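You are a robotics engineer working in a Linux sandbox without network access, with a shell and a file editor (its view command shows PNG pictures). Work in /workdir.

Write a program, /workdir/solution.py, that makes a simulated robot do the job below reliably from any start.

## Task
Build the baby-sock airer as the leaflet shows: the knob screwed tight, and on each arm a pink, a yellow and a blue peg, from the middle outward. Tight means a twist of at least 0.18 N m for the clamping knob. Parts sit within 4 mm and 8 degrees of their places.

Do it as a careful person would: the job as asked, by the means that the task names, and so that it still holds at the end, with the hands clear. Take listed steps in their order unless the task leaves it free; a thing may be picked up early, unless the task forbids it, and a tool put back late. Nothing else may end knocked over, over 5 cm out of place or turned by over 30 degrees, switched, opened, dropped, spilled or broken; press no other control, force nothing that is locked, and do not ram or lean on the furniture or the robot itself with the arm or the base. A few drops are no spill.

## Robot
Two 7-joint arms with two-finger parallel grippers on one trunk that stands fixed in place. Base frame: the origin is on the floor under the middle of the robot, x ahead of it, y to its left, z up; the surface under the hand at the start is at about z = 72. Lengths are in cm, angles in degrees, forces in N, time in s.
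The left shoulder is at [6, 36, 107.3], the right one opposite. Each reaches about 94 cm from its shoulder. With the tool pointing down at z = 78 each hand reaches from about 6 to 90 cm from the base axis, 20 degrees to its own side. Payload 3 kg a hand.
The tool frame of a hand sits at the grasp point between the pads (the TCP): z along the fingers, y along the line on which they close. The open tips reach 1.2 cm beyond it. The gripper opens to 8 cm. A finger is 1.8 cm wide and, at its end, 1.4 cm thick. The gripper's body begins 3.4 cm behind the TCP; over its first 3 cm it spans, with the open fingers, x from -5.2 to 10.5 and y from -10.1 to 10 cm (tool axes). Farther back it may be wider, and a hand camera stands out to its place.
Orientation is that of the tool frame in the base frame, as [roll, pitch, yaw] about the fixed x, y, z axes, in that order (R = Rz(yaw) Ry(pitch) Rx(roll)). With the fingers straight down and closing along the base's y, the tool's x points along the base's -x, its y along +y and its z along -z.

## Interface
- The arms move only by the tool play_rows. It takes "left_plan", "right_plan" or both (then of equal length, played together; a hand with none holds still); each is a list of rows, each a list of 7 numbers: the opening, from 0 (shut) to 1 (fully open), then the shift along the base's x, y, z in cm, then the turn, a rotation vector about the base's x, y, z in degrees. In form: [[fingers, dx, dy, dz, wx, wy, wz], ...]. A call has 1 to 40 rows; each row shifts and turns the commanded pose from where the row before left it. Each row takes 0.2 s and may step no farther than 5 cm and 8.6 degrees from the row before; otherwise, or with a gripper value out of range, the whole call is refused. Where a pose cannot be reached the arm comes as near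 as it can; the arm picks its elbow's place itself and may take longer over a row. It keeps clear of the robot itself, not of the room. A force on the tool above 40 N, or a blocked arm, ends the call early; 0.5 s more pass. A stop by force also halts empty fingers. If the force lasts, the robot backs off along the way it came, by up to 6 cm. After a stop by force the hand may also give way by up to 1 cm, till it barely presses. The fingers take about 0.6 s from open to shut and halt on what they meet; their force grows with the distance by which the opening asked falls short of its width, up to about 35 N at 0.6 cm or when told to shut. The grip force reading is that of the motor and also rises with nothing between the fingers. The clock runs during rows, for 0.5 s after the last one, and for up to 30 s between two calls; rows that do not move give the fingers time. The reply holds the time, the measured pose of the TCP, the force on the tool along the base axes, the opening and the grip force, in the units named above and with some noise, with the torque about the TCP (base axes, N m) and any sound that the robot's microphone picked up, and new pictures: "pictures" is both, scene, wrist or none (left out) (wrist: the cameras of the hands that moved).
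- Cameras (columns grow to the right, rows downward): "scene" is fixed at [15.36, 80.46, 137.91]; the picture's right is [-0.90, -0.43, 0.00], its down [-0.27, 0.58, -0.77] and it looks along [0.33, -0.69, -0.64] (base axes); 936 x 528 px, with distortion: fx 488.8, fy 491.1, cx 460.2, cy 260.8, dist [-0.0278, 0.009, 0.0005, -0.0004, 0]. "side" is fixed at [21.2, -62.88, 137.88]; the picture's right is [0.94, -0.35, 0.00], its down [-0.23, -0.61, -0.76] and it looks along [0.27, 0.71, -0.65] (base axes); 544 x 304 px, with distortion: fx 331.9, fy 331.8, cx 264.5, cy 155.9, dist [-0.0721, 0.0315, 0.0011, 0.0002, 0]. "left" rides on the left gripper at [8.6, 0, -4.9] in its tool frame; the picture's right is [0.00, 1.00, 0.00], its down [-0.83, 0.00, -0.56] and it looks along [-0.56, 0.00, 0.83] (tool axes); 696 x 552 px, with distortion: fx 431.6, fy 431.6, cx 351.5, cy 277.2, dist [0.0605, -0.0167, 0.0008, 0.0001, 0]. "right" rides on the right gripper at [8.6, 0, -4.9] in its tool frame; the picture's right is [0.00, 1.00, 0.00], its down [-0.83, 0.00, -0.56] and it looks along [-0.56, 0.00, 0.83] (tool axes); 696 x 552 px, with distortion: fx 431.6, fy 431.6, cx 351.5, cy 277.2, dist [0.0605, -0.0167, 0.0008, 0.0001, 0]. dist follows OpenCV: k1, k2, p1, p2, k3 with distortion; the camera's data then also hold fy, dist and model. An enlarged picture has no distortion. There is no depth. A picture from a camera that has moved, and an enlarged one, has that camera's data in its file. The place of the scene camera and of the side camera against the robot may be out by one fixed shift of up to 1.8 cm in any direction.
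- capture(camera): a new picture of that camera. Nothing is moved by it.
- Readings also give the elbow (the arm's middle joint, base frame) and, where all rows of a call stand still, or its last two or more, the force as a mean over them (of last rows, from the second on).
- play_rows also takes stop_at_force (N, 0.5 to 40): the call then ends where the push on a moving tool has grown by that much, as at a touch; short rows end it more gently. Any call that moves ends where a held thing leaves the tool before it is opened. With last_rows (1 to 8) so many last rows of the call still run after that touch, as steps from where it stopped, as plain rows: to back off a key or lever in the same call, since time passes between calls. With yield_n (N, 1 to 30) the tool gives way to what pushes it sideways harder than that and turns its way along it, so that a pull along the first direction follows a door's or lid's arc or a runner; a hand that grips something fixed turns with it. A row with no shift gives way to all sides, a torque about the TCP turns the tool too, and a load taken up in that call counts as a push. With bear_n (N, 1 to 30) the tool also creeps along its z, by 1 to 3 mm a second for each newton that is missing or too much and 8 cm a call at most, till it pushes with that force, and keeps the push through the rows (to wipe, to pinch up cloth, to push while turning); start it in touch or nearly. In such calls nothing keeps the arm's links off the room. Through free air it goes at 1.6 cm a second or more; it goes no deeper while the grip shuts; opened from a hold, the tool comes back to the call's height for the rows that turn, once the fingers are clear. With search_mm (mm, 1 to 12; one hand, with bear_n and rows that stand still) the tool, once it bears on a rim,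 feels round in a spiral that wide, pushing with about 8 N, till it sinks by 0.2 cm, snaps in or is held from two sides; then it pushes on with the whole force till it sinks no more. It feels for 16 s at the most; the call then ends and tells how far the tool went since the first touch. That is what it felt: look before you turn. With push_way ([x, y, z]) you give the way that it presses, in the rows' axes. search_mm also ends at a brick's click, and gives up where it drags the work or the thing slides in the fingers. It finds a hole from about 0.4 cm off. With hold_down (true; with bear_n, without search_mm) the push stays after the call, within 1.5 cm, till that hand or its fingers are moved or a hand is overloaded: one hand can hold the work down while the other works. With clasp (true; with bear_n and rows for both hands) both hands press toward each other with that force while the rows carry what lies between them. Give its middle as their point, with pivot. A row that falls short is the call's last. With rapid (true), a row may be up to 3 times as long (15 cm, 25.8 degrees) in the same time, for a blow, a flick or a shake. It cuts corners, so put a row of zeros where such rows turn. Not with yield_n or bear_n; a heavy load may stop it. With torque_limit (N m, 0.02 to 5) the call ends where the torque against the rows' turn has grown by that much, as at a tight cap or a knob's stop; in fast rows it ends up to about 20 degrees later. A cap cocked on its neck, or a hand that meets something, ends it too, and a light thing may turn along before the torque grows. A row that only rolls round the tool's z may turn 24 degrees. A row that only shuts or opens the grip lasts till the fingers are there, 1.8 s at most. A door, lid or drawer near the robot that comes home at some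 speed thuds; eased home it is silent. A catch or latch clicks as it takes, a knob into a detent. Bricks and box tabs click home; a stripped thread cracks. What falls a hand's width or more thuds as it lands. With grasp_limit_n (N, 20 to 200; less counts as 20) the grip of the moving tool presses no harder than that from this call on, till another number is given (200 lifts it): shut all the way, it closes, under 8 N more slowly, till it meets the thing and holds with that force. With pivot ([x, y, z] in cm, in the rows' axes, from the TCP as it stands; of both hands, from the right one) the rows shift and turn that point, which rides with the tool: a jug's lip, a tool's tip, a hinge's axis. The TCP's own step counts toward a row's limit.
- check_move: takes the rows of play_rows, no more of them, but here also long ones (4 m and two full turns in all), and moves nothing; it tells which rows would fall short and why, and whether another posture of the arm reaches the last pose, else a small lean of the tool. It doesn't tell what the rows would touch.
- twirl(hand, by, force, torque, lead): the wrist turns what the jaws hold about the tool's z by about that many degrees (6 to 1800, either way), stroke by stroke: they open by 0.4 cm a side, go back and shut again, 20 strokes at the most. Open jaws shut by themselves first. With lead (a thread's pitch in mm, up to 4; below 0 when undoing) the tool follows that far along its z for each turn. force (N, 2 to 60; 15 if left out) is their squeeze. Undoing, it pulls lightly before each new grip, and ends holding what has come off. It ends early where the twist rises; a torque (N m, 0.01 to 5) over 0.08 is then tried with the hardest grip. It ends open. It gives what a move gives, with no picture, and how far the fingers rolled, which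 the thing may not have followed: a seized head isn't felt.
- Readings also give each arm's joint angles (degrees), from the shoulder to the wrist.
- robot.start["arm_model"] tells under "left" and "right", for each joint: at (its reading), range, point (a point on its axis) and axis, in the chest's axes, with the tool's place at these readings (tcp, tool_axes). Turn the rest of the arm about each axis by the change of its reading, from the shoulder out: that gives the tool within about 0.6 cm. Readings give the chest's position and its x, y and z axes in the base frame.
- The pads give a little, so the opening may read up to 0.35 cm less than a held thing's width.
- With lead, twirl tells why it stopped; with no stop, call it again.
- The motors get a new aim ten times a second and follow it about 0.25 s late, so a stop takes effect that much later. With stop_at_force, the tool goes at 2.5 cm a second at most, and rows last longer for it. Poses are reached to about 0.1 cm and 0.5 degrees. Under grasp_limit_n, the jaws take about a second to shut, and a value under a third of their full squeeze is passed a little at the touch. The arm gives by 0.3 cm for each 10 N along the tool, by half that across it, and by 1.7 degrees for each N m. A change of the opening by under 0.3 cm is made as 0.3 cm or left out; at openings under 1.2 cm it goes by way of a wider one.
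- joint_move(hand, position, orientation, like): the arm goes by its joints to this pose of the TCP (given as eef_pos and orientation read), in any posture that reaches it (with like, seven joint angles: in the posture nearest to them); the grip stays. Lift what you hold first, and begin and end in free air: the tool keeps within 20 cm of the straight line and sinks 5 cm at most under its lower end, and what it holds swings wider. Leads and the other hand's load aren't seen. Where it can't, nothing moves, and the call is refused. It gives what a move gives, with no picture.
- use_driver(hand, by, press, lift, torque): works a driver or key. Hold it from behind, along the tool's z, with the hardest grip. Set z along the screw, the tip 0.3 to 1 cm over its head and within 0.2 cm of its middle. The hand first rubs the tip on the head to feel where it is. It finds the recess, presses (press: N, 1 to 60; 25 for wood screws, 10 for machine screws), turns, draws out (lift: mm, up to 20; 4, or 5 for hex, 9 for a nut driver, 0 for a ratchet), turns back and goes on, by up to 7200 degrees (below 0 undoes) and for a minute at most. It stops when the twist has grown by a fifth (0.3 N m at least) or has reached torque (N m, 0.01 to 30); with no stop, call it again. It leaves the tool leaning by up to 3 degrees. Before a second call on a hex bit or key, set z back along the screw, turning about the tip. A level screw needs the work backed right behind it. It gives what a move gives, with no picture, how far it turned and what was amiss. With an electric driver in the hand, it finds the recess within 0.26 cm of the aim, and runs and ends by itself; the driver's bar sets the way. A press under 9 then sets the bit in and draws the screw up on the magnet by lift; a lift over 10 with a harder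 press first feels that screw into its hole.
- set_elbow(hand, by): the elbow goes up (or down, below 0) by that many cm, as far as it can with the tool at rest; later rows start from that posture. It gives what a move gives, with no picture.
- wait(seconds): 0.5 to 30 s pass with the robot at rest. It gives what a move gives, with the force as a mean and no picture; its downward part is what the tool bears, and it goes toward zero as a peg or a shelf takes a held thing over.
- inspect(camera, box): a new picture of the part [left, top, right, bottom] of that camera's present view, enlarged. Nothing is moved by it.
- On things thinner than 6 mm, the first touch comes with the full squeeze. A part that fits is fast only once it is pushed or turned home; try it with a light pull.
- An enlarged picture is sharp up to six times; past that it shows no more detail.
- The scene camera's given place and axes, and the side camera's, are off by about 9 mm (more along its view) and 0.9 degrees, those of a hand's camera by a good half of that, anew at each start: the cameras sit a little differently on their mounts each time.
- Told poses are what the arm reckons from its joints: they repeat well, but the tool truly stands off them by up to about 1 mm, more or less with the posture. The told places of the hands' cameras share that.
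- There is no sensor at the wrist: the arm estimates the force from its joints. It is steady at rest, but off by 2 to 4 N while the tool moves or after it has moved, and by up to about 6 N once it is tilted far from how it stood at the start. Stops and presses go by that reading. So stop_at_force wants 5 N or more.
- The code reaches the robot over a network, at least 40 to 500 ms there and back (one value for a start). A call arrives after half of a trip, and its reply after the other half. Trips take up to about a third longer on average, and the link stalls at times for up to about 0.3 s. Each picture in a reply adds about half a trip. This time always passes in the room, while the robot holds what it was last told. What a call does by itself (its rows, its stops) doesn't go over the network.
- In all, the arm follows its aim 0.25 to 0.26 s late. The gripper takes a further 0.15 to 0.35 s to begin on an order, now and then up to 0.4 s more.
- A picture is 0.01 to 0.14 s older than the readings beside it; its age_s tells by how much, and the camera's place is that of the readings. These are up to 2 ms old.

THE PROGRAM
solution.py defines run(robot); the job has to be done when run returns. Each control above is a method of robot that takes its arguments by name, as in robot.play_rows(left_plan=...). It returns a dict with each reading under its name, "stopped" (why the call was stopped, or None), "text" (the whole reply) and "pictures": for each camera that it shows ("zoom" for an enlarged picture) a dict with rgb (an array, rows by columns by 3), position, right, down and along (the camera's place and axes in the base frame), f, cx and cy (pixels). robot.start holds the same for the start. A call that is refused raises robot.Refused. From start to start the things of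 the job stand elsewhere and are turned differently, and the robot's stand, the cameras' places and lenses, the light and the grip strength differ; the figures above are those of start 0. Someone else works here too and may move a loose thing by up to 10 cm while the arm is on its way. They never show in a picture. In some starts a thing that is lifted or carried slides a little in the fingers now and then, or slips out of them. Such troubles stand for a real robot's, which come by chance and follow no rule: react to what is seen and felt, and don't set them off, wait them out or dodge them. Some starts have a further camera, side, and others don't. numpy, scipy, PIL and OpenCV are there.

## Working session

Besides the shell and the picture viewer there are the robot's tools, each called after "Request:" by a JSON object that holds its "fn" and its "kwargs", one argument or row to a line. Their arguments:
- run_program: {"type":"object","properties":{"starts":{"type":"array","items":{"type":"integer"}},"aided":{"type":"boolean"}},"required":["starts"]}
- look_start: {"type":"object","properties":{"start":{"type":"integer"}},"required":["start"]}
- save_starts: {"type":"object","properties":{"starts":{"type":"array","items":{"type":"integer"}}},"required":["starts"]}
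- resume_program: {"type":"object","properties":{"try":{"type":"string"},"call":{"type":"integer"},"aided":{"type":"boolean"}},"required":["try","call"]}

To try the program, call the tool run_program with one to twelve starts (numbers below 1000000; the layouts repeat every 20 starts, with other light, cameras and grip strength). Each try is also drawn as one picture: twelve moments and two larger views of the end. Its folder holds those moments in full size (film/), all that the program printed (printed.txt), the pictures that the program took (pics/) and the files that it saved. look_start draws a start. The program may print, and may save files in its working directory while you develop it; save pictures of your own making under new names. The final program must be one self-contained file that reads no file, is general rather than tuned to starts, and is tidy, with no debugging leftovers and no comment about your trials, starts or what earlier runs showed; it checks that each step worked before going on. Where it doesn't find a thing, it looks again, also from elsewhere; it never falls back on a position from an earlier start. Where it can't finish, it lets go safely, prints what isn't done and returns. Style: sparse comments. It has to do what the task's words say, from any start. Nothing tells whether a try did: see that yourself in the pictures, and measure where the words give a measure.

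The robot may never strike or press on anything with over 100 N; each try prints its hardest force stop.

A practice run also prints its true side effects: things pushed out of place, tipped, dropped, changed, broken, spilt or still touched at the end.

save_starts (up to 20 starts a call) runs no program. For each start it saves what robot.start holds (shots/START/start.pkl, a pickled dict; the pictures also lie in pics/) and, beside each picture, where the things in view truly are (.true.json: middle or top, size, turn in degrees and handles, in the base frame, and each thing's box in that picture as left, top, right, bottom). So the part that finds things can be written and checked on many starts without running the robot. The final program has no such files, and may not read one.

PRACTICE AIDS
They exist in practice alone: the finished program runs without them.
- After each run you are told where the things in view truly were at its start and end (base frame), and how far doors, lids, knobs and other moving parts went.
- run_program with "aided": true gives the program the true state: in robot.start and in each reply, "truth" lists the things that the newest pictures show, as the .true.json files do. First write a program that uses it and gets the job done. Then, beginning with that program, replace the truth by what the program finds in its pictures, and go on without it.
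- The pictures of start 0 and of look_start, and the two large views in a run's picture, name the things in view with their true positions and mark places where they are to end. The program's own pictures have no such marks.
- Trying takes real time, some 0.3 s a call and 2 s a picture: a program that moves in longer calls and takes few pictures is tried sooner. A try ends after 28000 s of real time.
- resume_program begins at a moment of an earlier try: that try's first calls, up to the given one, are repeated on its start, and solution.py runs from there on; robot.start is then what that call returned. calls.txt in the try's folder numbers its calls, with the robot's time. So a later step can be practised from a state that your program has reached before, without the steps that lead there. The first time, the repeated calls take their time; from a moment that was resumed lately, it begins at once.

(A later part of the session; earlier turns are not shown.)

```bash
cd /workdir; for s in 23 35; do echo == $s; grep -n -A60 "===== knob" runs/035_start$s/log.txt | cut -c1-220 | head -90; done
```

```text
== 23
318:[152 323] ===== knob
319-[152 323] choose knob left 1.87 lean 1 0 yaw 120 site [0.  0.  1.9] spare 1.3 short 0
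320-[153 328]     . play_ r 20 [ 39.82 -49.91 107.88] F [ 0.7  2.5 -0.8] w 3.71 q [-31 -33   8 150   5  64 -26]  
321-[154 330]     . play_ l 1 [ 39.93  55.4  108.01] F [-0.5 -1.  -0.3] w 4.32 q [ 28 -46 -50 143 -35  73   0]  
322-[155 330]     . play_ l 1 [ 39.93  55.4  108.01] F [-0.5 -0.8 -0.3] w 4.32 q [ 28 -46 -50 143 -35  73   0]  
323-[156 333]     . joint l 0 [ 39.99  55.3  107.92] F [-1.1 -0.6 -0.7] w 4.32 q [-30 -28   0 146   0  62 -30]  
324-[157 336]     . play_ l 10 [56.27 32.01 78.4 ] F [-0.6 -0.5 -1.4] w 4.32 q [ -7  26  10 135 -14  21 -47]  
325-[158 336]   fit 158 knob share 0.89 of 192 moved [-0.22  0.11  0.05 -0.09  0.14  0.01] at [56.12 32.2  73.63]
326-[159 339]     . play_ l 9 [56.08 32.18 74.44] F [-2.1  0.8 -0.5] w 4.32 q [ -5  32   7 133 -16  16 -46]  
327-[159 339]   grasp miss [ 0.04  0.01  0.   -0.06  0.16 -0.14]
328-[160 341]     . play_ l 1 [56.09 32.19 74.46] F [-2.1  0.4 -1.2] w 2.72 q [ -6  32   8 133 -16  16 -46]  
329-[161 342]     . play_ l 3 [56.08 32.17 76.76] F [-1.5  0.5 -1.8] w 2.72 q [ -7  28   9 134 -15  19 -47]  
330-[162 344]     . play_ l 5 [55.06 28.17 93.01] F [-1.3 -0.2 -0.9] w 2.72 q [-10   4  19 137  -2  40 -54]  
331-[162 344] NOTE inject knob 0.1 [55.06 28.16 92.18]
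332-[163 345]     . play_ l 1 [55.07 28.19 93.  ] F [-1.5 -0.2 -0.7] w 3.94 q [-10   4  19 137  -2  40 -54]  {'heard': 'thud'}
333-[164 346]     . wait l 0 [55.07 28.19 93.  ] F [-1.4  0.  -0.8] w 3.94 q [-10   4  19 137  -2  40 -54]  
334-[165 348]     . play_ l 1 [55.07 28.19 93.  ] F [-1.3 -0.1 -0.5] w 0.0 q [-10   4  19 137  -2  40 -54]  
335-[165 348] NOTE width 2.72 0.0
336-[166 349]     . play_ l 1 [55.07 28.19 93.  ] F [-1.2 -0.1 -0.8] w 0.0 q [-10   4  19 137  -2  40 -54]  
337-[166 349] DROP knob [55.07 28.18 92.17]
338-[166 349] SETBACK the knob left the fingers
339-[166 349] find knob [55.07 28.18 92.17]
340-[167 351]     . play_ l 6 [ 55.04  22.66 104.46] F [-1.9 -0.2 -1.8] w 7.99 q [ -1   2  25 121 -28  73 -53]  
341-[168 351]   suspect 1.19 [54.41 33.21 73.32] 180 180
342-[168 351]   suspect 0.93 [54.71 33.81 73.92] 111 -108
343-[168 351]   suspect 0.76 [54.11 33.81 73.92] 111 -60
344-[169 355]     . play_ l 7 [52.45 36.57 91.26] F [ 0.2  0.1 -1.3] w 7.99 q [-12   1  12 144   0  35 -60]  
345-[171 359]     . play_ l 12 [57.64 35.03 91.3 ] F [-0.5  0.1 -0.2] w 7.99 q [ -15    9   16  134   -4   38 -146]  
346-[172 359]   fit 168 identify knob share 0.90 of 387 moved [0. 0. 0. 0. 0. 0.] at [54.74 33.04 74.03]
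347-[172 359]   fit 170 identify knob share 0.90 of 387 moved [0. 0. 0. 0. 0. 0.] at [54.74 33.04 74.03]
348-[172 359]   fit 172 identify knob share 0.90 of 387 moved [0. 0. 0. 0. 0. 0.] at [54.74 33.04 74.03]
349-[172 359]   cand 0.9 387 [54.74 33.04 74.03] 150 1.0
350-[172 359]   cand 0.36 332 [54.12 33.85 72.44] 148 0.89
351-[172 359]   cand 0.33 410 [54.73 33.88 72.86] 149 0.88
352-[172 359]   cand 0.17 685 [55.46 32.8  73.6 ] 0 0.86
353-[172 359] FOUND knob [54.74 33.04 74.03] tilt 150 yaw -178
354-[172 359] NOTE pinch left [-0.18 -0.1  -0.61] [0.35 0.2  0.91] 6
355-[173 369]     . play_ l 16 [54.1  33.3  79.65] F [ 0.1 -0.1 -1.1] w 5.2 q [  3  21   1 143  11  11 -39]  
356-[174 369]   fit 174 knob share 0.97 of 100 moved [ 0.07 -0.05  0.08 -0.17 -0.24 -0.03] at [54.82 33.   74.11]
357-[175 372]     . play_ l 9 [54.11 33.27 75.65] F [-0.9  0.3  0. ] w 5.2 q [  0  28   4 141  12   6 -40]  
358-[175 372]   grasp miss [ 0.13  0.08  0.02  0.26 -0.19  0.05]
359-[176 373]     . play_ l 1 [54.14 33.23 75.67] F [-0.8  0.3  0.1] w 3.81 q [  0  28   4 141  12   6 -40]  
360-[177 375]     . play_ l 3 [54.08 33.25 78.02] F [-0.2  0.9 -0.6] w 3.81 q [  1  23   3 142  12   9 -40]  
361-[178 375]   fit 178 knob share 0.94 of 63 moved [ 0.03 -0.02  0.05 -0.11 -0.54  0.12] at [54.68 32.87 76.5 ]
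362-[178 375] NOTE meet 1.0 [-0.   -0.19  1.87] [ 0.    0.34 -0.94]
363-[179 379]     . play_ l 12 [ 43.65   2.27 105.76] F [1.6 0.2 2.5] w 3.81 q [  12  -11   15  146   96   60 -104]  
364-[180 379]   fit 180 knob share 0.86 of 63 moved [-0.    0.01 -0.01  0.06  0.02  0.18] at [ 43.91   0.63 105.67]
365-[180 379] SETBACK the knob sits badly in the fingers
366-[181 383]     . play_ l 11 [54.05 33.03 83.6 ] F [-1.5 -0.2  0. ] w 3.81 q [  2  14   2 144   8  17 -36]  
367-[182 387]     . play_ l 17 [54.08 33.07 75.68] F [-1.7 -0.8 -0.5] w 3.81 q [  0  28   4 141   9   7 -38]  
368-[183 388]     . play_ l 1 [54.   33.09 75.63] F [-0.6 -0.9 -2.3] w 4.79 q [  0  28   4 141   9   6 -38]  
369-[184 390]     . play_ l 4 [54.03 33.07 81.61] F [-0.5  0.6  0.3] w 4.79 q [  1  17   3 144   8  14 -37]  
370-[184 390] find knob [54.66 32.71 74.17]
371-[185 392]     . play_ l 7 [ 57.37  27.76 104.51] F [ 0.2 -0.3 -0.8] w 7.99 q [ 15   9   1 110 -20  84 -37]  
372-[186 392]   suspect 1.55 [54.47 32.68 74.11] 150 -178
373-[186 392]   suspect 0.94 [55.42 32.35 73.92] 111 156
374-[186 392]   suspect 0.92 [54.22 32.95 73.32] 180 180
375-[186 392]   suspect 0.81 [49.07  9.52 75.61] 111 12
376-[186 392]   suspect 0.81 [48.93  9.76 75.61] 111 0
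377-[187 396]     . play_ l 7 [51.05 34.44 92.08] F [ 0.2  0.8 -0.5] w 7.99 q [  7  -2  -5 146   0  36 -28]  
378-[189 400]     . play_ l 12 [56.26 35.77 92.06] F [-2.  -0.3 -0.5] w 7.99 q [   4    6   -4  136    1   38 -120]  
== 35
320:[155 310] ===== knob
321-[155 310] choose knob left 1.68 lean 1 0 yaw 150 site [0.  0.  1.9] spare 1.3 short 0
322-[156 313]     . play_ r 13 [ 40.05 -50.02 107.93] F [-0.1  3.3  0.3] w 3.74 q [ 17 -40 -36 148 -24  68  -2]  
323-[157 316]     . play_ l 12 [61.78 33.08 78.41] F [0.6 0.5 0.2] w 4.29 q [ 19  32 -14 124  19  25 -40]  
324-[158 316]   fit 158 knob share 0.76 of 194 moved [-0.16  0.   -0.08 -0.24  0.12 -0.02] at [61.78 33.15 73.47]
325-[159 319]     . play_ l 10 [61.67 33.08 74.29] F [ 1.6  0.3 -0.1] w 4.29 q [ 18  37 -12 122  22  22 -42]  
326-[159 319]   grasp miss [ 0.1   0.08 -0.01 -0.01  0.21  0.22]
327-[160 321]     . play_ l 1 [61.66 33.07 74.3 ] F [ 1.   0.5 -0.2] w 2.89 q [ 18  37 -12 122  22  22 -42]  
328-[161 323]     . play_ l 3 [61.62 33.07 76.62] F [-0.9 -0.2 -1.2] w 2.89 q [ 19  34 -14 124  21  24 -41]  
329-[162 325]     . play_ l 5 [59.68 28.97 92.92] F [ 0.   0.2 -1.4] w 2.89 q [ 28  11 -20 129   6  40 -24]  
330-[162 325] NOTE inject knob 0.1 [59.73 28.94 92.09]
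331-[163 327]     . play_ l 1 [59.68 28.96 92.91] F [ 0.3 -0.8 -1.3] w 4.07 q [ 28  11 -20 129   6  40 -24]  {'heard': 'thud'}
332-[164 328]     . wait l 0 [59.68 28.97 92.91] F [ 0.3 -0.8 -1.2] w 4.07 q [ 28  11 -20 129   6  40 -24]  
333-[165 330]     . play_ l 1 [59.68 28.97 92.91] F [ 0.3 -0.9 -1.3] w 0.0 q [ 28  11 -20 129   6  40 -24]  
334-[165 330] NOTE width 2.89 0.0
335-[166 330]     . play_ l 1 [59.68 28.97 92.91] F [ 0.3 -0.7 -1.2] w 0.0 q [ 28  11 -20 129   6  40 -24]  
336-[166 330] DROP knob [59.73 28.94 92.08]
337-[166 330] SETBACK the knob left the fingers
338-[166 330] find knob [59.73 28.94 92.08]
339-[167 332]     . play_ l 4 [ 60.26  28.41 104.98] F [-0.5  0.9 -2.3] w 7.99 q [ 28  13 -20 104  -3  83 -21]  
340-[168 332]   suspect 1.53 [59.42 33.13 73.32] 180 180
341-[168 332]   suspect 0.81 [59.48 33.07 75.25] 0 0
342-[168 332]   suspect 0.79 [59.78 33.07 75.9 ] 111 -168
343-[168 332]   suspect 0.76 [52.13 14.07 75.11] 180 180
344-[168 332]   suspect 0.75 [60.02 33.43 73.92] 111 -144
345-[169 335]     . play_ l 5 [56.01 34.96 91.31] F [-0.9 -0.6 -0.8] w 7.99 q [ 23   7 -21 137   4  36 -32]  
346-[171 339]     . play_ l 12 [61.2  36.42 91.25] F [-1.2 -0.3 -1. ] w 7.99 q [  14   14  -15  126    5   40 -124]  
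347-[172 339]   fit 168 identify knob share 0.87 of 356 moved [0. 0. 0. 0. 0. 0.] at [59.52 33.1  73.45]
348-[172 339]   fit 170 identify knob share 0.87 of 356 moved [0. 0. 0. 0. 0. 0.] at [59.52 33.1  73.45]
349-[172 339]   fit 172 identify knob share 0.87 of 356 moved [0. 0. 0. 0. 0. 0.] at [59.52 33.1  73.45]
350-[172 339]   cand 0.87 356 [59.52 33.1  73.45] 179 1.0
351-[172 339]   cand 0.61 356 [59.78 33.13 73.33] 164 1.0
352-[172 339]   cand 0.57 357 [59.76 33.19 73.33] 164 1.0
353-[172 339]   cand 0.34 668 [59.46 33.42 75.21] 23 1.0
354-[172 339] FOUND knob [59.52 33.1  73.45] tilt 179 yaw 179
355-[172 339] NOTE pinch left [-0.05  0.09 -0.64] [ 0.1  -0.18  0.98] 11
356-[173 346]     . play_ l 4 [59.36 33.12 79.14] F [0.5 0.  0.2] w 5.18 q [   9   28   -6  125   23   34 -137]  
357-[174 346]   fit 174 knob share 0.76 of 132 moved [-0.05 -0.03  0.05 -0.57  0.35  0.  ] at [59.48 33.07 73.51]
358-[175 349]     . play_ l 9 [59.41 33.1  75.22] F [ 0.5 -0.9 -0.8] w 5.18 q [   6   34   -4  123   25   31 -140]  
359-[175 349]   grasp miss [0.11 0.04 0.02 0.15 0.14 0.09]
360-[176 351]     . play_ l 1 [59.36 33.11 75.2 ] F [-0.6 -0.1 -0.2] w 3.81 q [   6   34   -4  123   25   31 -140]  
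361-[177 352]     . play_ l 3 [59.28 33.14 77.44] F [ 1.2 -0.1 -1.4] w 3.81 q [   7   31   -5  124   23   33 -138]  
362-[178 352]   fit 178 knob share 0.89 of 117 moved [ 0.08  0.13  0.11 -0.96  0.75  0.  ] at [59.32 33.2  75.82]
363-[178 352] NOTE meet 1.8 [0.16 0.27 1.8 ] [-0.29 -0.5  -0.82]
364-[179 358]     . play_ l 22 [ 44.     2.35 106.23] F [-0.1 -2.8  1.5] w 3.81 q [ 31 -14   0 149 108  48 -36]  
365-[180 358]   fit 180 knob share 0.97 of 118 moved [-0.05  0.02  0.02 -0.01  0.06 -0.2 ] at [ 43.86   0.81 105.82]
366-[180 358] SETBACK the knob sits badly in the fingers
367-[181 363]     . play_ l 21 [59.02 33.12 83.14] F [ 0.1 -2.  -1. ] w 3.81 q [  10   23   -8  126   20   38 -135]  
368-[182 368]     . play_ l 17 [58.99 33.13 75.24] F [-0.3 -0.5 -2.2] w 3.81 q [   7   34   -4  124   24   30 -139] stopped in row 17 (left hand): the force on the tool changed by as much as  
369-[183 369]     . play_ l 1 [58.99 33.13 75.24] F [-0.3 -0.5 -2. ] w 4.81 q [   7   34   -4  124   24   30 -139]  
370-[184 370]     . play_ l 4 [58.96 33.11 81.2 ] F [-0.5 -0.9 -0.7] w 4.81 q [   8   25   -6  126   21   36 -136]  
371-[184 370] find knob [59.06 33.26 73.64]
372-[185 372]     . play_ l 7 [ 58.36  32.84 104.96] F [ 0.6  0.1 -1.8] w 7.99 q [  16   -9  -10  137  -22   37 -129]  
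373-[186 372]   suspect 1.67 [59.09 33.36 73.51] 179 180
374-[186 372]   suspect 0.96 [58.86 33.36 75.25] 0 0
375-[186 372]   suspect 0.86 [58.6  32.93 73.92] 111 48
376-[186 372]   suspect 0.82 [52.67 13.53 74.93] 0 0
377-[187 376]     . play_ l 6 [61.02 36.72 91.45] F [-0.5 -0.2  0.1] w 7.99 q [  11   13  -12  127    4   40 -124]  
378-[189 380]     . play_ l 12 [55.78 35.22 91.44] F [-0.4 -0.9 -0.9] w 7.99 q [ 20   6 -19 137   3  37 -31]  
379-[190 380]   cand 0.83 361 [59.04 33.3  73.51] 179 1.0
380-[190 380]   cand 0.48 345 [58.75 33.09 73.1 ] 161 0.99
```

```bash
cd /workdir; cat src/70_world.py
```

```text
# ------------------------------------------------------------- the table top

# The share of its edge samples that a part has to show to be recognised.
ENOUGH = {FOOT: 0.4, DISH: 0.4, HUB: 0.25, KNOB: 0.35, ARM: 0.2, PEG: 0.07, MAST: 0.15}


class Table:
    """Where everything is, and what the pictures say about it."""

    def __init__(self):
        self.height = 72.0
        self.parts = []
        self.rack = self.tray = None

    def named(self, name):
        return [part for part in self.parts if part.name == name]

    def standing(self, pose, over=0.0):
        """The pose set level, this high over the table."""
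        return shift(*pose[:2, 3], self.height + over) @ turn(z=yaw_of(pose))

    def solids(self, without=()):
        stands = [(shape, pose) for shape, pose in ((RACK, self.rack), (TRAY, self.tray)) if pose is not None]
        return [(p.shape, p.pose) for p in self.parts if p not in without and not p.lost] + stands

    def screens(self, view, shape, pose, without=()):
        """What may stand between the camera and this shape."""
        middle, eye = apply(pose, shape.middle), view.pose[:3, 3]
        reach = norm(shape.high - shape.low) / 2
        sight = np.linspace(middle, eye, 20)
        near = []
        for other, where in self.solids(without):
            local = apply(inv(where), sight)
            if norm(local - np.clip(local, other.low, other.high), axis=1).min() < reach + 1:
                near.append((other, where))
        return near

    def clearance(self, points, without=()):
        least = points[:, 2].min() - self.height
        for shape, pose in self.solids(without):
            local = apply(inv(pose), points)
            local = local[((local > shape.low - 3) & (local < shape.high + 3)).all(1)]
            if len(local):
                least = min(least, shape.distance(local).min())
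        return least

    def straddles_rim(self, part):
        """Whether the part sits level across the tray's rim, and so may be wedged on it."""
        if self.tray is None or tilt_of(part.pose) > 5:
            return False
        points = apply(inv(self.tray) @ part.pose, part.shape.inner)
        outside = TRAY.blocks[0].flat_distance(points[points[:, 2] < TRAY_RIM + 0.2]) > 0
        return 0 < outside.sum() < len(outside)

    def refit(self, views, part, sigma, offsets, variants=(), pivot=None):
        """Fit the part where it should be, and where a sweep of it and its variants puts it."""
        shape, screens = part.shape, self.screens(views[-1], part.shape, part.pose, [part])
        result = near = fit(views, shape, part.pose, sigma, 0.3, screens, pivot)
        if near.share < 0.9:
            for pose in [near.pose] + sweep(views, shape, [part.pose, *variants], offsets, screens):
                other = fit(views, shape, pose, sigma, 0.3, screens, pivot)
                apart = min(2, shape.apart(other.pose, near.pose))
                if other.share > max(result.share + 0.03, near.share + 0.08 * apart):
                    result = other
        for view in views: dev_fit(view, part.name, part.shape, part.pose, result, screens)  #DEV
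        return result

    def refit_peg(self, view, peg):
        """A peg in its slot either hangs by its head or stands on its neck."""
        screens, fits = self.screens(view, PEG, peg.pose, [peg]), []
        for height in (0, PEG_NECK):
            leaning = [peg.pose @ turn(*lean) @ shift(z=height) for lean in square(5, 5)]
            for pose in [peg.pose @ shift(z=height)] + sweep([view], PEG, leaning, square(0.1, 0.1), screens, 1):
                fits.append(fit([view], PEG, pose, (0.08, 0.08, 0.05, 3, 3, 1), 0.3, screens, -height * EZ))
        best = max(fits, key=lambda f: f.share)
        dev_fit(view, peg.name, PEG, peg.pose, best, screens)  #DEV
        return best

    def refit_airer(self, view):
        """Place the foot and all that it carries, which may have been pushed or turned."""
        foot = self.named("foot")[0]
        airer = Group([(p.shape, inv(foot.pose) @ p.pose) for p in self.parts if p.seated or p is foot])
        poses = sweep([view], airer, [foot.pose @ turn(z=yaw) for yaw in np.arange(-45, 45, 1.5)], square(11, 0.3))
        poses += [nudge(foot.pose, np.r_[gap(foot.pose, pose)[:3], 0, 0, yaw])
                  for pose in poses[:1] for yaw in range(-40, 41, 10)]
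        fits = [fit([view], airer, pose, (0.4, 0.4, 0.03, 0.05, 0.05, 3), 0.5) for pose in poses]
        best = max(fits, key=lambda f: f.share, default=None)
        if best: log("NOTE airer", round(best.share, 2), gap(foot.pose, best.pose))  #DEV
        if best and best.share > 0.55:
            foot.pose = self.standing(best.pose)
            return True
        return False

    def anchors(self, view, kind, height):
        """Groups of table points near which a part of this kind may lie."""
        size = np.sort(kind.shape.high - kind.shape.low)
        scale = view.f / (view.pose[2, 3] - height)
        mask = np.uint8(colour_mask(view, kind.colour))
        for part in self.parts:
            if part.kind.colour == kind.colour and not part.lost and not (part.shape is FOOT and part.seated):
                outline = cv2.convexHull(np.int32(view.project(apply(part.pose, part.shape.points)).clip(-9e3, 9e3)))
                for thickness in (-1, int(0.8 * scale) + 1):
                    cv2.drawContours(mask, [outline], 0, 0, thickness)
        mask = cv2.morphologyEx(mask, cv2.MORPH_OPEN, np.ones((3, 3), np.uint8))
        for outline in cv2.findContours(mask, cv2.RETR_EXTERNAL, cv2.CHAIN_APPROX_SIMPLE)[0]:
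            if cv2.contourArea(outline) < 0.05 * size[0] * size[1] * scale ** 2:
                continue
            flat = np.float32([view.at_height(uv, height)[:2] for uv in cv2.convexHull(outline)[:, 0]])
            centre, sides, _ = cv2.minAreaRect(flat)
            if max(sides) < 0.28 * size[2]:
                continue
            points = [centre]
            if max(sides) > size[2] + 4:
                grid = itertools.product(*(np.arange(max(a, -90), min(b, 90) + 2, 4.0)
                                           for a, b in zip(flat.min(0), flat.max(0))))
                points = [p for p in grid if cv2.pointPolygonTest(flat, tuple(map(float, p)), True) > -1]
            points = [p for p in points if 22 < p[0] < 76 and abs(p[1]) < 80]
            if 0 < len(points) < 40:
                yield points

    def detect(self, view, kind):
        """Upright parts of this kind in the view that are not yet known."""
        shape, z, found = kind.shape, self.height + kind.height, []
        for points in self.anchors(view, kind, z + shape.middle[2]):
            poses = [shift(*p, z) @ turn(z=yaw) @ shift(*-shape.middle[:2])
                     for p in points for yaw in kind.yaws(kind.period)]
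            for pose in sweep([view], shape, poses, square(2.3), colour=kind.colour):
                screens = self.screens(view, shape, pose)
                result = fit([view], shape, pose, (0.5, 0.5, 0.03, 0.7, 0.7, 5), 0.5, screens)
                if result.share > 0.6 and result.count > ENOUGH[shape] * len(shape.points):
                    if colour_share([view], kind.colour, apply(result.pose, shape.inner), screens) > 0.6:
                        found.append(result)
                        dev_fit(view, "detect " + kind.name, shape, pose, result, screens)  #DEV
        return found

    def suspects(self, view, part, niches):
        """Poses in which a view from above may show a lost part, the likeliest first."""
        shape, colour, z = part.shape, part.kind.colour, self.height + 0.3
        screens = self.solids([part])
        guesses = sweep([view], shape, niches, square(0.6, 0.2), screens, colour=colour)
        points = sorted((np.r_[p, z] for group in self.anchors(view, part.kind, z + 1) for p in group),
                        key=lambda point: norm(point - part.middle))[:10]
        if shape in (MAST, ARM):
            points = [*points[:4], *(view.at_height(view.centre, z) + square(9, 9))]
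        rest = view.without(screens)
        for i, point in enumerate(points):
            if all(norm(point - other) > 2 for other in points[:i]):
                poses = [shift(*point) @ pose for pose in part.kind.resting()]
                lifts = np.outer((0, 2, 7) if shape is PEG else (0, 2), unit(view.pose[:3, 3] - point))
                offsets = (square(4.5, 0.3) + lifts[:, None]).reshape(-1, 3)
                guesses += sweep([rest], shape, poses, offsets, keep=4, colour=colour)
        guesses = [g for g in guesses if not self.explained(view, apply(g, shape.probes), part)]

        def merit(guess):
            result = fit([view], shape, guess, (0.3, 0.3, 0.5, 6, 6, 6), 0.3, screens)
            unexplained = match(rest, shape, result.pose, np.zeros((1, 3)), screens, colour)[0]
            return result.share * min(1, result.count / (ENOUGH[shape] * len(shape.points))) + unexplained

        guesses = distinct(shape, [(merit(guess), guess) for guess in guesses], 0.75, 20)
        for g in guesses[:5]: log("  suspect", round(merit(g), 2), apply(g, shape.middle), round(tilt_of(g)), round(yaw_of(g)))  #DEV
        return guesses

    def identify(self, views, part, guesses, niches):
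        """The pose of a lost part: in one of the niches, or near a guess from the first view."""
        shape, colour = part.shape, part.kind.colour
        screens = self.solids([part])
        leans = [EZ * yaw for yaw in range(0, 180, 30)]
        leans += [apply(turn(z=a), EX * tilt) for a in range(0, 360, 90) for tilt in (9, 18, 30)]
        ranked = []
        for guess in guesses:
            middle = apply(guess, shape.middle)
            length = guess[:3, (shape.high - shape.low).argmax()]
            heading = turn(z=np.degrees(np.arctan2(length[1], length[0])))
            poses = [nudge(guess, np.r_[0, 0, 0, apply(heading, lean)], middle) for lean in leans]
            ray = unit(views[0].pose[:3, 3] - middle)
            offsets = np.vstack([square(0.5) + ray * t for t in np.arange(self.height + 0.4 - middle[2], 8, 0.35)])
            ranked += sweep(views, shape, poses, offsets, keep=1, colour=colour)
        fits = [fit(views, shape, pose, (0.4, 0.4, 0.4, 6, 6, 6), 0.5, screens)
                for pose in sweep(views, shape, ranked, square(0), screens, 4, colour)]
        fits += [fit(views, shape, pose, (0.2, 0.2, 0.1, 1, 1, 1), 0.3, screens)
                 for pose in sweep(views, shape, niches, square(0.6, 0.2), screens, 2, colour)]
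        if shape is ARM:
            fits = [self.right_way_up(views, f, screens) for f in fits]
        for f in fits: [dev_fit(v, "identify " + part.name, shape, f.pose, f, screens) for v in views[:3 if f.share == max(g.share for g in fits) else 0]]; log("  cand", round(f.share, 2), f.count, apply(f.pose, shape.middle), round(tilt_of(f.pose)), round(colour_share(views, colour, apply(f.pose, shape.inner), screens), 2))  #DEV
        fits = [f for f in fits if f.share > 0.58 and f.count > 2 * ENOUGH[shape] * len(shape.points)
                and (shape is MAST or colour_share(views, colour, apply(f.pose, shape.inner), screens) > 0.5)
                and apply(f.pose, shape.points)[:, 2].min() > self.height - 0.7
                and not self.taken(apply(f.pose, shape.inner))]
        return max(fits, key=lambda f: (f.share - 0.5) * np.sqrt(f.count)).pose if fits else None

    def right_way_up(self, views, arm, screens):
        """Of an arm's fit and that of the arm turned over, the one that explains more of the tenon."""
        over = fit(views, ARM, arm.pose @ shift(z=ARM_TOP) @ turn(x=180), (0.2, 0.2, 0.1, 1, 1, 1), 0.3, screens)
        if arm.share > 0.8: log("  way up", round(tilt_of(arm.pose)), [round((f.share - 0.3) * f.count) for f in (arm, over)])  #DEV
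        return max(arm, over, key=lambda f: (f.share - 0.3) * f.count)

    def explained(self, view, points, part):
        """Whether the view shows another part of the same kind at these points."""
        for other in self.named(part.name):
            if not other.lost:
                outline = cv2.convexHull(np.float32(view.project(apply(other.pose, other.shape.points))))
                if np.mean([cv2.pointPolygonTest(outline, tuple(uv), False) > 0 for uv in view.project(points)]) > 0.7:
                    return True
        return False

    def taken(self, points):
        """Whether the points lie in a known solid; the rack's model has no slots for the pegs."""
        return any((shape.distance(apply(inv(pose), points)) < 0).mean() > (0.3 if shape is RACK else 0.1)
                   for shape, pose in self.solids())

    def add(self, name, pose):
        if name in self.missing() and not self.taken(apply(pose, KINDS[name].shape.inner)):
            self.parts.append(Part(KINDS[name], pose))

    def take_stock(self, views, least):
        for name in ("foot", "dish", "hub", "knob", "arm"):
            if name in self.missing():
                found = [result for view in views for result in self.detect(view, KINDS[name])]
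                for result in sorted(found, key=lambda result: -result.share):
                    if result.share > least:
                        self.add(name, result.pose)

    def missing(self):
        return [name for name, count in NEEDED.items() if len(self.named(name)) < count]

    def find_tray(self, views):
        """The mast mirrors the room, so it is found by way of the tray that holds it."""
        middle = views[-1].at_height(views[-1].centre, self.height)
        poses = sweep(views[:1], TRAY, [shift(*middle) @ turn(z=yaw) for yaw in np.arange(-90, 90, 1.5)], square(15, 0.3))
        fits = [fit(views, TRAY, pose, (0.5, 0.5, 0.05, 0.1, 0.1, 2), 0.5, self.solids()) for pose in poses]
        best = max(fits, key=lambda f: f.share, default=None)
        if not best or best.share < 0.5:
            return
        ranked = []
        for pose in turned(self.standing(best.pose), 2):
            upright = pose @ shift(*HOLDER, TRAY_FLOOR)
            result = fit(views, MAST, upright, (0.1, 0.1, 0.1, 0.5, 0.5, 1), 0.3, [(TRAY, pose)])
            log("  detect tray", round(best.share, 2), "mast", round(result.share, 2), upright[:3, 3])  #DEV
            ranked.append((result.share, pose, result.pose))
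        share, self.tray, mast = max(ranked, key=lambda entry: entry[0])
        if share > 0.45:
            self.add("mast", mast)

    def find_rack(self, views):
        """Fit the rack round the coloured heads, and read which peg hangs in each slot."""
        view, top = views[0], self.height + RACK_TOP
        mask = np.uint8(np.any([colour_mask(view, colour) for colour in ("pink", "blue")], axis=0))
        _, _, sizes, spots = cv2.connectedComponentsWithStats(cv2.erode(mask, np.ones((5, 5), np.uint8)))
        spots = np.array([view.at_height(uv, top + 1) for uv in spots[1:]]).reshape(-1, 3)
        near = norm(spots[:, None] - spots, axis=2) < 16
        if not len(spots):
            return
        spots = spots[near[near.sum(1).argmax()]]
        middle = (spots.min(0) + spots.max(0)) / 2
        poses = [shift(*middle[:2], self.height) @ turn(z=yaw) for yaw in np.arange(-90, 90, 1.5)]
        fits = [fit([view], FULL_RACK, pose, (0.5, 0.5, 0.1, 0.2, 0.2, 3), 0.3)
                for pose in sweep(views, FULL_RACK, sweep([view], FULL_RACK, poses, square(6)), square(4.5))]
        for f in fits: dev_fit(view, "rack", FULL_RACK, f.pose, f, [])  #DEV
        best = max(fits, key=lambda f: f.share, default=None)
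        if best and best.share > 0.6:
            rack = self.standing(best.pose)
            for slot in RACK_SLOTS:
                pose = rack @ shift(*slot, RACK_TOP) @ turn(z=90)
                votes = {colour: colour_share(views, colour, apply(pose, PEG_FACE)) for colour in SLOTS}
                colour = max(votes, key=votes.get)
                log("  detect slot", slot, colour, votes[colour])  #DEV
                if votes[colour] > 0.2:
                    self.add(f"{colour} peg", pose)
            beside = sum(apply(inv(rack), arm.middle)[0] for arm in self.named("arm"))
            self.rack = rack @ turn(z=180 * (beside < 0))
```

```bash
cd /workdir; cat src/00_head.py src/05_dev.py src/50_hand.py src/60_parts.py; cat dev/x_drop2.py
```

```text
"""Builds the baby-sock airer: dish, mast, hub, four arms, knob, twelve pegs.

Every part is located by fitting a model of its edges to pictures of the hand
cameras. Lengths are in cm and angles in degrees; poses are 4 x 4 matrices.
"""
import contextlib
import copy
import itertools
from collections import namedtuple

import cv2
import numpy as np
from scipy.optimize import linear_sum_assignment
from scipy.spatial import KDTree
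from scipy.spatial.transform import Rotation

import pickle, time, os  #DEV
np.set_printoptions(precision=2, suppress=True, linewidth=200)  #DEV
DEV = dict(n=0, t=0, calls=0, file=None, t0=time.time(), on=True)  #DEV
def log(*a):  #DEV
    if not DEV['on']: return print(*a)  #DEV
    DEV['file'] = DEV['file'] or open('log.txt', 'w')  #DEV
    print(f"[{DEV['calls']} {DEV['t']:.0f}]", *a, file=DEV['file'], flush=True)  #DEV
def dev_call(hand, control, arguments, reply):  #DEV
    DEV['t'] = reply['t']; DEV['calls'] += 1  #DEV
    extra = {k: v for k, v in reply.items() if not k.startswith(('left_', 'right_', 'chest', 'stopped in', 'stops so', 'left joints', 'right joints')) and k not in ('text', 'pictures', 'truth', 't', 'stopped')}  #DEV
    log('    .', control[:5], hand.name[0], len(arguments.get(hand.name + '_plan', ())), hand.pose[:3, 3], 'F', hand.force, 'w', hand.width, 'q', hand.joints.round().astype(int), (reply['stopped'] or '')[:(75 if control == 'play_rows' else 300)], extra or '')  #DEV
def dev_look(hand, view, picture):  #DEV
    DEV['calls'] += 1; view.n = DEV['calls']  #DEV
    pickle.dump(dict(pic={k: v for k, v in picture.items() if k != 'rgb'}, mount=hand.mount, told=view.told, width=hand.width, hand=hand.name, wood=hand.wood, n=view.n), open('views.pkl', 'ab'))  #DEV
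def shape_name(s): return [k for k, v in globals().items() if v is s and k.isupper()][0]  #DEV
def dev_fit(view, name, shape, pose, result, screens):  #DEV
    log('  fit', getattr(view, 'n', 0), name, 'share %.2f of %d' % (result.share, result.count), 'moved', np.r_[apply(result.pose, shape.middle) - apply(pose, shape.middle), gap(pose, result.pose)[3:]], 'at', apply(result.pose, shape.middle))  #DEV
    if DEV['on']: pickle.dump(dict(n=view.n, name=name, shape=shape_name(shape), start=pose, pose=result.pose, cam=view.pose, screens=[(shape_name(s), p) for s, p in [*view.fingers, *screens]]), open('fits.pkl', 'ab'))  #DEV
def dev_end(builder):  #DEV
    print('real time', round(time.time() - DEV['t0']))  #DEV
def dev_table(table, part, niches=()):  #DEV
    if DEV['on']: pickle.dump(dict(n=DEV['calls'], i=table.parts.index(part), niches=list(niches), rack=table.rack, tray=table.tray, height=table.height, parts=[(p.name, p.pose, p.lost, p.seated, p.home) for p in table.parts]), open('tables.pkl', 'ab'))  #DEV
def dev_drop(builder, option): pass  #DEV

# ------------------------------------------------------------------- hands

DOWN = np.diag([-1.0, 1.0, -1.0, 1.0])
CAMERA = shift(8.6, 0.0, -4.875) @ turn(y=-34.22) @ turn(z=90)
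ROW_SHIFT, ROW_TURN = 4.8, 8.3


class Setback(Exception):
    """A step did not work and has to be tried again."""


class Impasse(Exception):
    """The job cannot go on."""


def shell(x, y, z, spacing):
    axes = [np.linspace(a, b, int((b - a) / spacing) + 2) for a, b in (x, y, z)]
    points = np.array(list(itertools.product(*axes)))
    return points[((points == points.min(0)) | (points == points.max(0))).any(1)]


FINGER_POINTS = np.vstack([shell((-0.9, 0.9), (0, 1.45), (-0.6, 1.2), 0.5),
                           shell((-1.0, 1.0), (1.2, 2.1), (-1.5, -1.2), 0.8),
                           shell((-1.1, 1.1), (1.3, 2.65), (-3.4, -1.8), 0.8)])
BODY_BOXES = [((-2.1, 2.1), (-10.1, 10.1), (-7, -3.4)), ((-3.1, 3.1), (-10.5, 10.5), (-10.5, -7)),
              ((-5.2, -2.5), (-2.2, 2.2), (-8.8, -4.45)), ((3.0, 7.0), (-0.6, 0.6), (-10.3, -6.5)),
              ((6.8, 10.5), (-1.6, 1.6), (-8, -3.6)), ((-4.4, 4.4), (-9.8, 9.8), (-15, -10.8)),
              ((-5, 5), (-5, 5), (-28, -16))]
BODY_POINTS = np.vstack([shell(*box, 1.4 if box[2][1] > -10 else 2.4) for box in BODY_BOXES])
WRIST_POINTS = unit(shell((-1, 1), (-1, 1), (-1, 1), 0.4)) * (7.5, 7.5, 5.5)


def finger_points(opening):
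    finger = FINGER_POINTS + EY * opening / 2
    return np.vstack([finger, finger * [1, -1, 1]])


def hands_clear(between, width, other_width):
    """Whether two hands, one at this pose in the other's frame, can shut, open and draw back."""
    mine, theirs = (np.vstack([finger_points(w), finger_points(w + 1.3)]) for w in (width, other_width))
    fingers, body = KDTree(mine), KDTree(BODY_POINTS)
    pairs = (fingers, theirs, 0.45), (body, theirs, 1.2), (fingers, BODY_POINTS, 1.2), (body, BODY_POINTS, 2)
    return all(np.isinf(tree.query(apply(pose, points), distance_upper_bound=margin)[0]).all()
               for back in (0, 1, 2.5, 5) for pose in (shift(z=back) @ between, between @ shift(z=-back))
               for tree, points, margin in pairs)


def rows_between(start, goal, yaw=0.0, pace=ROW_SHIFT):
    """Poses, a row apart, that also turn by yaw about the vertical on the way."""
    unturned = nudge(goal, np.r_[0, 0, 0, 0, 0, -yaw])
    step = gap(start, unturned)
    count = int(max(norm(step[:3]) / pace, norm(step[3:] + yaw * EZ) / ROW_TURN) * 1.01) + 1
    return [nudge(nudge(start, step * s), np.r_[0, 0, 0, 0, 0, yaw * s])
            for s in np.arange(1, count + 1) / count]


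class Hand:
    def __init__(self, robot, name):
        self.robot, self.name = robot, name
        self.side = 1 if name == "left" else -1
        self.arm = Kinematics(robot.start["arm_model"][name], shift(*robot.start["chest position"]))
        self.mount, self.wood = np.eye(4), None
        self.other = self.holds = None
        self.read(robot.start)
        self.aim, self.opening = self.pose, min(self.width, 8.0)

    def read(self, reply):
        def reading(key):
            return np.array(reply[f"{self.name}_{key}"], float)

        self.pose = shift(*reading("eef_pos"))
        self.pose[:3, :3] = Rotation.from_euler("xyz", reading("orientation"), degrees=True).as_matrix()
        self.joints, self.force = reading("joint angles"), reading("ft_force")
        self.torque, self.width = reading("torque"), float(reading("gripper_width"))

    def call(self, control, **arguments):
        try:
            reply = getattr(self.robot, control)(**arguments)
        except self.robot.Refused as refusal:
            self.aim, self.other.aim = self.pose, self.other.pose
            raise Setback(f"the robot refused a move ({refusal})") from refusal
        for hand in (self, self.other):
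            hand.read(reply)
            lag = gap(hand.pose, hand.aim)
            if norm(lag[:3]) > 0.3 or norm(lag[3:]) > 1.2 or (reply["stopped"] and hand is self):
                hand.aim = hand.pose
        dev_call(self, control, arguments, reply)  #DEV
        return reply

    def plan(self, poses):
        rows = []
        for pose in poses:
            rows.append([self.opening / 8, *map(float, gap(self.aim, pose))])
            self.aim = pose
        return {f"{self.name}_plan": rows}

    def follow(self, poses, **options):
        """Play the poses as rows; returns why that was stopped, or None."""
        for first in range(0, len(poses), 40):
            if first and norm(gap(self.aim, poses[first - 1])) > 2:
                return "out of reach"
            stopped = self.call("play_rows", **self.plan(poses[first:first + 40]), **options)["stopped"]
            if stopped:
                return stopped
        return None

    def route(self, goal, start=None):
        """A straight way to the goal that turns the way the wrist can."""
        start = self.aim if start is None else start
        joints = self.arm.inverse(goal)[0][0]
        poses = self.arm.forward(np.linspace(self.joints, joints, 9))[0]
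        poses[0], poses[-1] = start, goal
        yaw = sum(gap(a, b)[5] for a, b in zip(poses, poses[1:]))
        yaw = yaw if abs(yaw) > 90 else 0.0
        way = rows_between(start, goal, yaw)
        least = min(33, self.radius(start), self.radius(goal))
        if min(map(self.radius, way)) < least - 0.5:
            way = [self.at_radius(p, max(least, self.radius(p))) for p in rows_between(start, goal, yaw, 2.8)]
        return way

    def radius(self, pose):
        return norm(pose[:2, 3] - self.arm.shoulder[:2])

    def at_radius(self, pose, radius):
        return shift(*(pose[:2, 3] - self.arm.shoulder[:2]) * (radius / self.radius(pose) - 1)) @ pose

    def eased(self, height):
        """A pose above this one that is well within the arm's reach."""
        pose = self.at_radius(self.aim, np.clip(self.radius(self.aim), 36, 68))
        return shift(z=max(0, height - pose[2, 3])) @ pose

    def twisted(self):
        return abs(self.joints[2]) > 45

    def untwist(self):
        """Take up the plain elbow-up posture again, with the tool where it is."""
        (like,), (cost,) = self.arm.inverse(self.aim)
        if np.isfinite(cost) and np.abs(like - self.joints).max() > 30:
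            angles = Rotation.from_matrix(self.aim[:3, :3]).as_euler("xyz", degrees=True)
            with contextlib.suppress(Setback):
                self.call("joint_move", hand=self.name, position=self.aim[:3, 3].tolist(),
                          orientation=angles.tolist(), like=like.tolist())

    def crossing(self, pose):
        """The cost of working this far over on the other hand's side."""
        return max(0.0, -pose[1, 3] * self.side - 12) / 8

    def grip(self, opening):
        self.opening = float(np.clip(opening, 0, 8))
        self.follow([self.aim])

    def rise(self, height):
        self.follow([shift(z=z) @ self.aim for z in (0.6, 2, height - 0.5, height)])

    def load(self, seconds):
        """The downward pull on the tool after this long at rest."""
        self.call("wait", seconds=seconds)
        return -self.force[2]

    def jiggle(self, twist):
        """Rub the held part round in a small spiral, turned by twist and bearing lightly on it."""
        spiral = zip(np.linspace(0.1, 0.5, 24), np.arange(24) * 0.8)
        low = nudge(self.aim, np.r_[0, 0, -0.17, 0, 0, twist], self.holds.middle)
        self.follow([shift(r * np.cos(a), r * np.sin(a)) @ low for r, a in spiral] + [low])

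    def fingers(self, pose=None):
        pose = self.pose if pose is None else pose
        return [(FINGER, pose @ turn(z=a) @ shift(y=self.width / 2)) for a in (0, 180)]

    def body(self, pose):
        """Points on the hand and on the wrist's joint, which stands out toward the elbow."""
        towards = unit(apply(inv(pose), self.arm.shoulder + 25 * EZ) * (1, 1, 0))
        return apply(pose, np.vstack([BODY_POINTS, WRIST_POINTS + 8.8 * towards - 20.7 * EZ]))

    def look(self, points=None):
        """A picture from this hand, enlarged to frame the points."""
        lens = self.robot.start["pictures"][self.name]
        size = np.array(lens["rgb"].shape[1::-1])
        share = 1.0
        if points is not None:
            local = apply(inv(self.pose @ CAMERA @ self.mount), points)
            uv = local[:, :2] / np.maximum(local[:, 2:], 1) * lens["f"] + (lens["cx"], lens["cy"])
            low, high = np.clip(uv.min(0) - 30, 0, size), np.clip(uv.max(0) + 30, 0, size)
            share = max(0.3, *((high - low) / size))
        if share < 0.85:
            corner = np.clip((low + high - size * share) / 2, 0, size * (1 - share))
            box = [int(v) for v in (*corner, *(corner + size * share))]
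            picture = self.robot.inspect(camera=self.name, box=box)["pictures"]["zoom"]
        else:
            picture = self.robot.capture(camera=self.name)["pictures"][self.name]
        view = View(picture, self.pose @ CAMERA, self.mount)
        view.hand, view.width, view.fingers = self, self.width, self.fingers()
        dev_look(self, view, picture)  #DEV
        return view

    def viewpoint(self, target, distance, yaw=0.0, lean=30.0):
        """The tool pose from which the camera faces the target."""
        camera = turn(z=yaw) @ turn(y=lean) @ DOWN @ CAMERA
        camera[:3, 3] = target - distance * unit(camera[:3, 2] - 0.1 * camera[:3, 1])
        return camera @ inv(CAMERA)


# ------------------------------------------------------------------- parts

class Kind:
    """What is known of a sort of part.

    sites: where the fingers can take it, as (point, width, how far beyond the
    TCP the point lies, [(bearing of the closing line, cost)]).
    height: how high it stands over the table when it is laid out.
    falls: how else it may come to lie.
    handles: where it can be pinched then, as (frame whose y is the closing line, width).
    """

    def __init__(self, name, shape, colour, period, height, sites=(), falls=(), handles=()):
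        self.name, self.shape, self.colour, self.period, self.height = name, shape, colour, period, height
        self.sites, self.falls, self.handles = sites, falls, handles
        self.match = 0.55 if colour == "metal" else 0.66

    def yaws(self, period):
        size = (self.shape.high - self.shape.low)[:3 if period == 360 else 2].max()
        return np.arange(0, period, min(12, 80 / size)) if period else [0.0]

    def resting(self):
        """The poses in which it can lie on the plane z = 0, round the origin."""
        for rest in (np.eye(4), *self.falls):
            pose = rest @ shift(*-self.shape.middle)
            pose = shift(z=-apply(pose, self.shape.points)[:, 2].min()) @ pose
            for yaw in self.yaws(self.period if abs(rest[2, 2]) > 0.99 else 360):
                yield turn(z=yaw) @ pose

    def grasps(self, leans):
        for point, width, depth, bearings in self.sites:
            for (bearing, cost), flip, lean in itertools.product(bearings, (0, 180), leans):
                pose = shift(*point) @ turn(z=bearing + flip) @ turn(y=lean) @ DOWN @ shift(z=-depth)
                yield pose, width, cost + 1.5 * (self.shape is ARM and flip > 0)

    def pinches(self):
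        ways = itertools.product(self.handles, (0, 180), range(0, 360, 12), (0.5, 0.85))
        for (frame, width), flip, lean, depth in ways:
            yield frame @ turn(z=flip) @ turn(y=lean) @ DOWN @ shift(z=-depth), width


class Part:
    """A thing on the table; its pose is kept relative to what carries it."""

    def __init__(self, kind, pose):
        self.kind, self.shape, self.name = kind, kind.shape, kind.name
        self.carrier, self.local = None, pose
        self.seated = self.lost = False
        self.home = self.origin = pose
        self.site, self.width, self.tried = np.zeros(3), 0.0, []

    @property
    def pose(self):
        return self.carrier.pose @ self.local if self.carrier else self.local

    @pose.setter
    def pose(self, pose):
        self.local = inv(self.carrier.pose) @ pose if self.carrier else pose

    @property
    def middle(self):
        return apply(self.pose, self.shape.middle)

    @property
    def hangs(self):
        return self.shape is PEG and tilt_of(self.pose) < 10

    def tries(self, tool):
        """How often it has been reached for from this side."""
        return sum(norm(gap(tool, tried)[3:]) < 15 for tried in self.tried)

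    def attach(self, carrier):
        pose = self.pose
        self.carrier = carrier
        self.pose = pose

    def lose(self):
        self.attach(None)
        self.seated, self.lost = False, True


ANY_WAY = [(b, 0) for b in range(0, 180, 30)]
SQUARE = [(0, 0), (90, 0)]
PEG_WAYS = [(0, 0), (30, 1), (-30, 1), (50, 2), (-50, 2), (70, 3), (-70, 3), (90, 3)]
ARM_SITES = [((x, 0, 0.55), 2.8 if x > 1.85 else 1.8, 0.5, [(0, cost)])
             for x, cost in ((5.35, 0), (3.2, 3), (0.4, 5), (8.0, 5), (10.8, 9))]
ARM_HANDLES = [(shift(x, 0, ARM_TOP / 2) @ turn(x=roll), width)
               for x in (2.7, 5.35, 8.75, 11.2) for roll, width in ((0, 2.8), (90, ARM_TOP))]
KINDS = {kind.name: kind for kind in [
    Kind("foot", FOOT, "green", 90, 0),
    Kind("dish", DISH, "white", 0, TRAY_FLOOR, [((0, 0, 0.75), 5.4, 0.97, ANY_WAY)]),
    Kind("mast", MAST, "metal", 90, TRAY_FLOOR, [((0, 0, 13.75), 1.4, 0.3, SQUARE)], [turn(y=88)],
         [(shift(z=z) @ turn(z=bearing), 1.8) for z in (8, 5) for bearing in (0, 90)]),
    Kind("hub", HUB, "green", 90, TRAY_FLOOR, [((0, 0, 1.5), 5.9, 0.55, SQUARE)], [turn(y=90)],
         [(side @ shift(x=2.4) @ turn(x=90), HUB_TOP) for side in turned(shift(z=HUB_TOP / 2), 4)]),
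    Kind("arm", ARM, "white", 360, RAIL_TOP, ARM_SITES, [turn(x=90), turn(x=-90), turn(x=180)], ARM_HANDLES),
    Kind("knob", KNOB, "green", 0, TRAY_FLOOR, [((0, 0, 1.35), 3.0, 0.55, ANY_WAY)], [turn(y=111), turn(y=180)],
         [(shift(z=-0.15) @ turn(z=bearing), 4.2) for bearing in range(0, 180, 15)]),
    *[Kind(f"{colour} peg", PEG, colour, 0, RACK_TOP, [((0, 0, 0.72), 2.2, 0.8, PEG_WAYS)],
           [turn(y=85), turn(x=85), turn(x=180)], [(shift(z=-4.1), 1.42), (shift(z=-4.1) @ turn(z=90), 1.2)])
      for colour in SLOTS],
]}
NEEDED = {name: 4 if kind.shape in (ARM, PEG) else 1 for name, kind in KINDS.items()}


PLANS = {(49.7, 7.2, 38.4, 31.1): {('mast', 1): 'stud', ('arm', 1): 0.05, ('knob', 1): 0.05}, (50.2, 8.2, 37.8, 31.7): {('mast', 1): 0, ('arm', 2): 0.1, ('knob', 1): 0.1, ('pink peg', 2): 0.02}, (49.2, 8.3, 37.4, 35.2): {('mast', 1): 0.3, ('arm', 3): 0.05, ('knob', 1): 0.12}, (52.5, -0.6, 43.0, 31.7): {('mast', 1): 0.08, ('arm', 4): 0.15, ('pink peg', 4): 0.02}, (47.7, 11.4, 38.0, 31.8): {('dish', 1): 0.2, ('hub', 1): 0.3, ('arm', 1): 0.02, ('knob', 1): 0.2}, (40.8, 6.8, 33.1, 26.2): {('mast', 1): 0, ('arm', 2): 0.03, ('pink peg', 1): 0.15}, (52.0, 13.2, 38.1, 32.5): {('hub', 1): 0.2, ('arm', 4): 0.02, ('knob', 1): 0.15}, (51.9, 12.5, 43.3, 31.9): {('mast', 1): 'stud', ('arm', 3): 0.02, ('knob', 1): 0.1}, (49.0, 14.6, 38.1, 34.4): {('mast', 1): 0.2, ('arm', 2): 0.2, ('knob', 1): 0.2}, (48.8, 6.8, 39.1, 33.0): {('dish', 1): 0.1, ('arm', 1): 0.1, ('knob', 1): 0.07}, (55.4, 25.8, 42.8, 43.5): {('mast', 1): 0, ('hub', 1): 0.15, ('arm', 2): 0.08, ('pink peg', 3): 0.08}, (45.8, -2.9, 33.7, 23.1): {('mast', 1): 0.25, ('arm', 3): 0.1, ('knob', 1): 0.02}}
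COUNT = {}
def dev_drop(b, option):
    hand, part = option.hand, option.part
    if 'plan' not in DEV:
        here = np.r_[b.table.named('foot')[0].middle[:2], b.table.named('mast')[0].middle[:2]]
        DEV['plan'] = PLANS[min(PLANS, key=lambda k: norm(here - k))]
    seen = COUNT.setdefault(part.name, [])
    if part in seen: return
    seen.append(part)
    how = DEV['plan'].get((part.name, len(seen)))
    if how is None: return
    if how == 'stud':
        hand.follow(rows_between(hand.aim, shift(z=-4.8) @ hand.aim, pace=0.5), stop_at_force=6)
        hand.grip(3); hand.follow([shift(z=2.6) @ hand.aim]); hand.grip(0); log('NOTE inject stud', hand.width)
        return b.check_hold(hand)
    elif how:
        goal = option.joint.goal(option.joint.marks[0] + 2) @ inv(part.local)
        way = b.way_to(hand, goal)
        far = norm((goal - hand.aim)[:2, 3])
        n = next(i for i, p in enumerate(way) if norm((p - hand.aim)[:2, 3]) >= how * far)
        hand.follow(way[:n + 1])
    log('NOTE inject', part.name, how, part.middle)
    hand.grip(part.width + 1.2); hand.call('wait', seconds=0.5); hand.grip(0)
    b.check_hold(hand)

_fill = Builder.fill
def fill(self, name, *joints):
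    if name == 'yellow peg': raise Impasse('dev stop')
    return _fill(self, name, *joints)
Builder.fill = fill
_call = Hand.call
def call(self, control, **a):
    r = _call(self, control, **a)
    if control == 'twirl' and 'afresh' not in DEV and ('dish', 1) in DEV['plan']:
        DEV['afresh'] = 1; DEV['b'].come_afresh(self)
    return r
Hand.call = call
_build = Builder.build
def build(self): DEV['b'] = self; _build(self)
Builder.build = build
```

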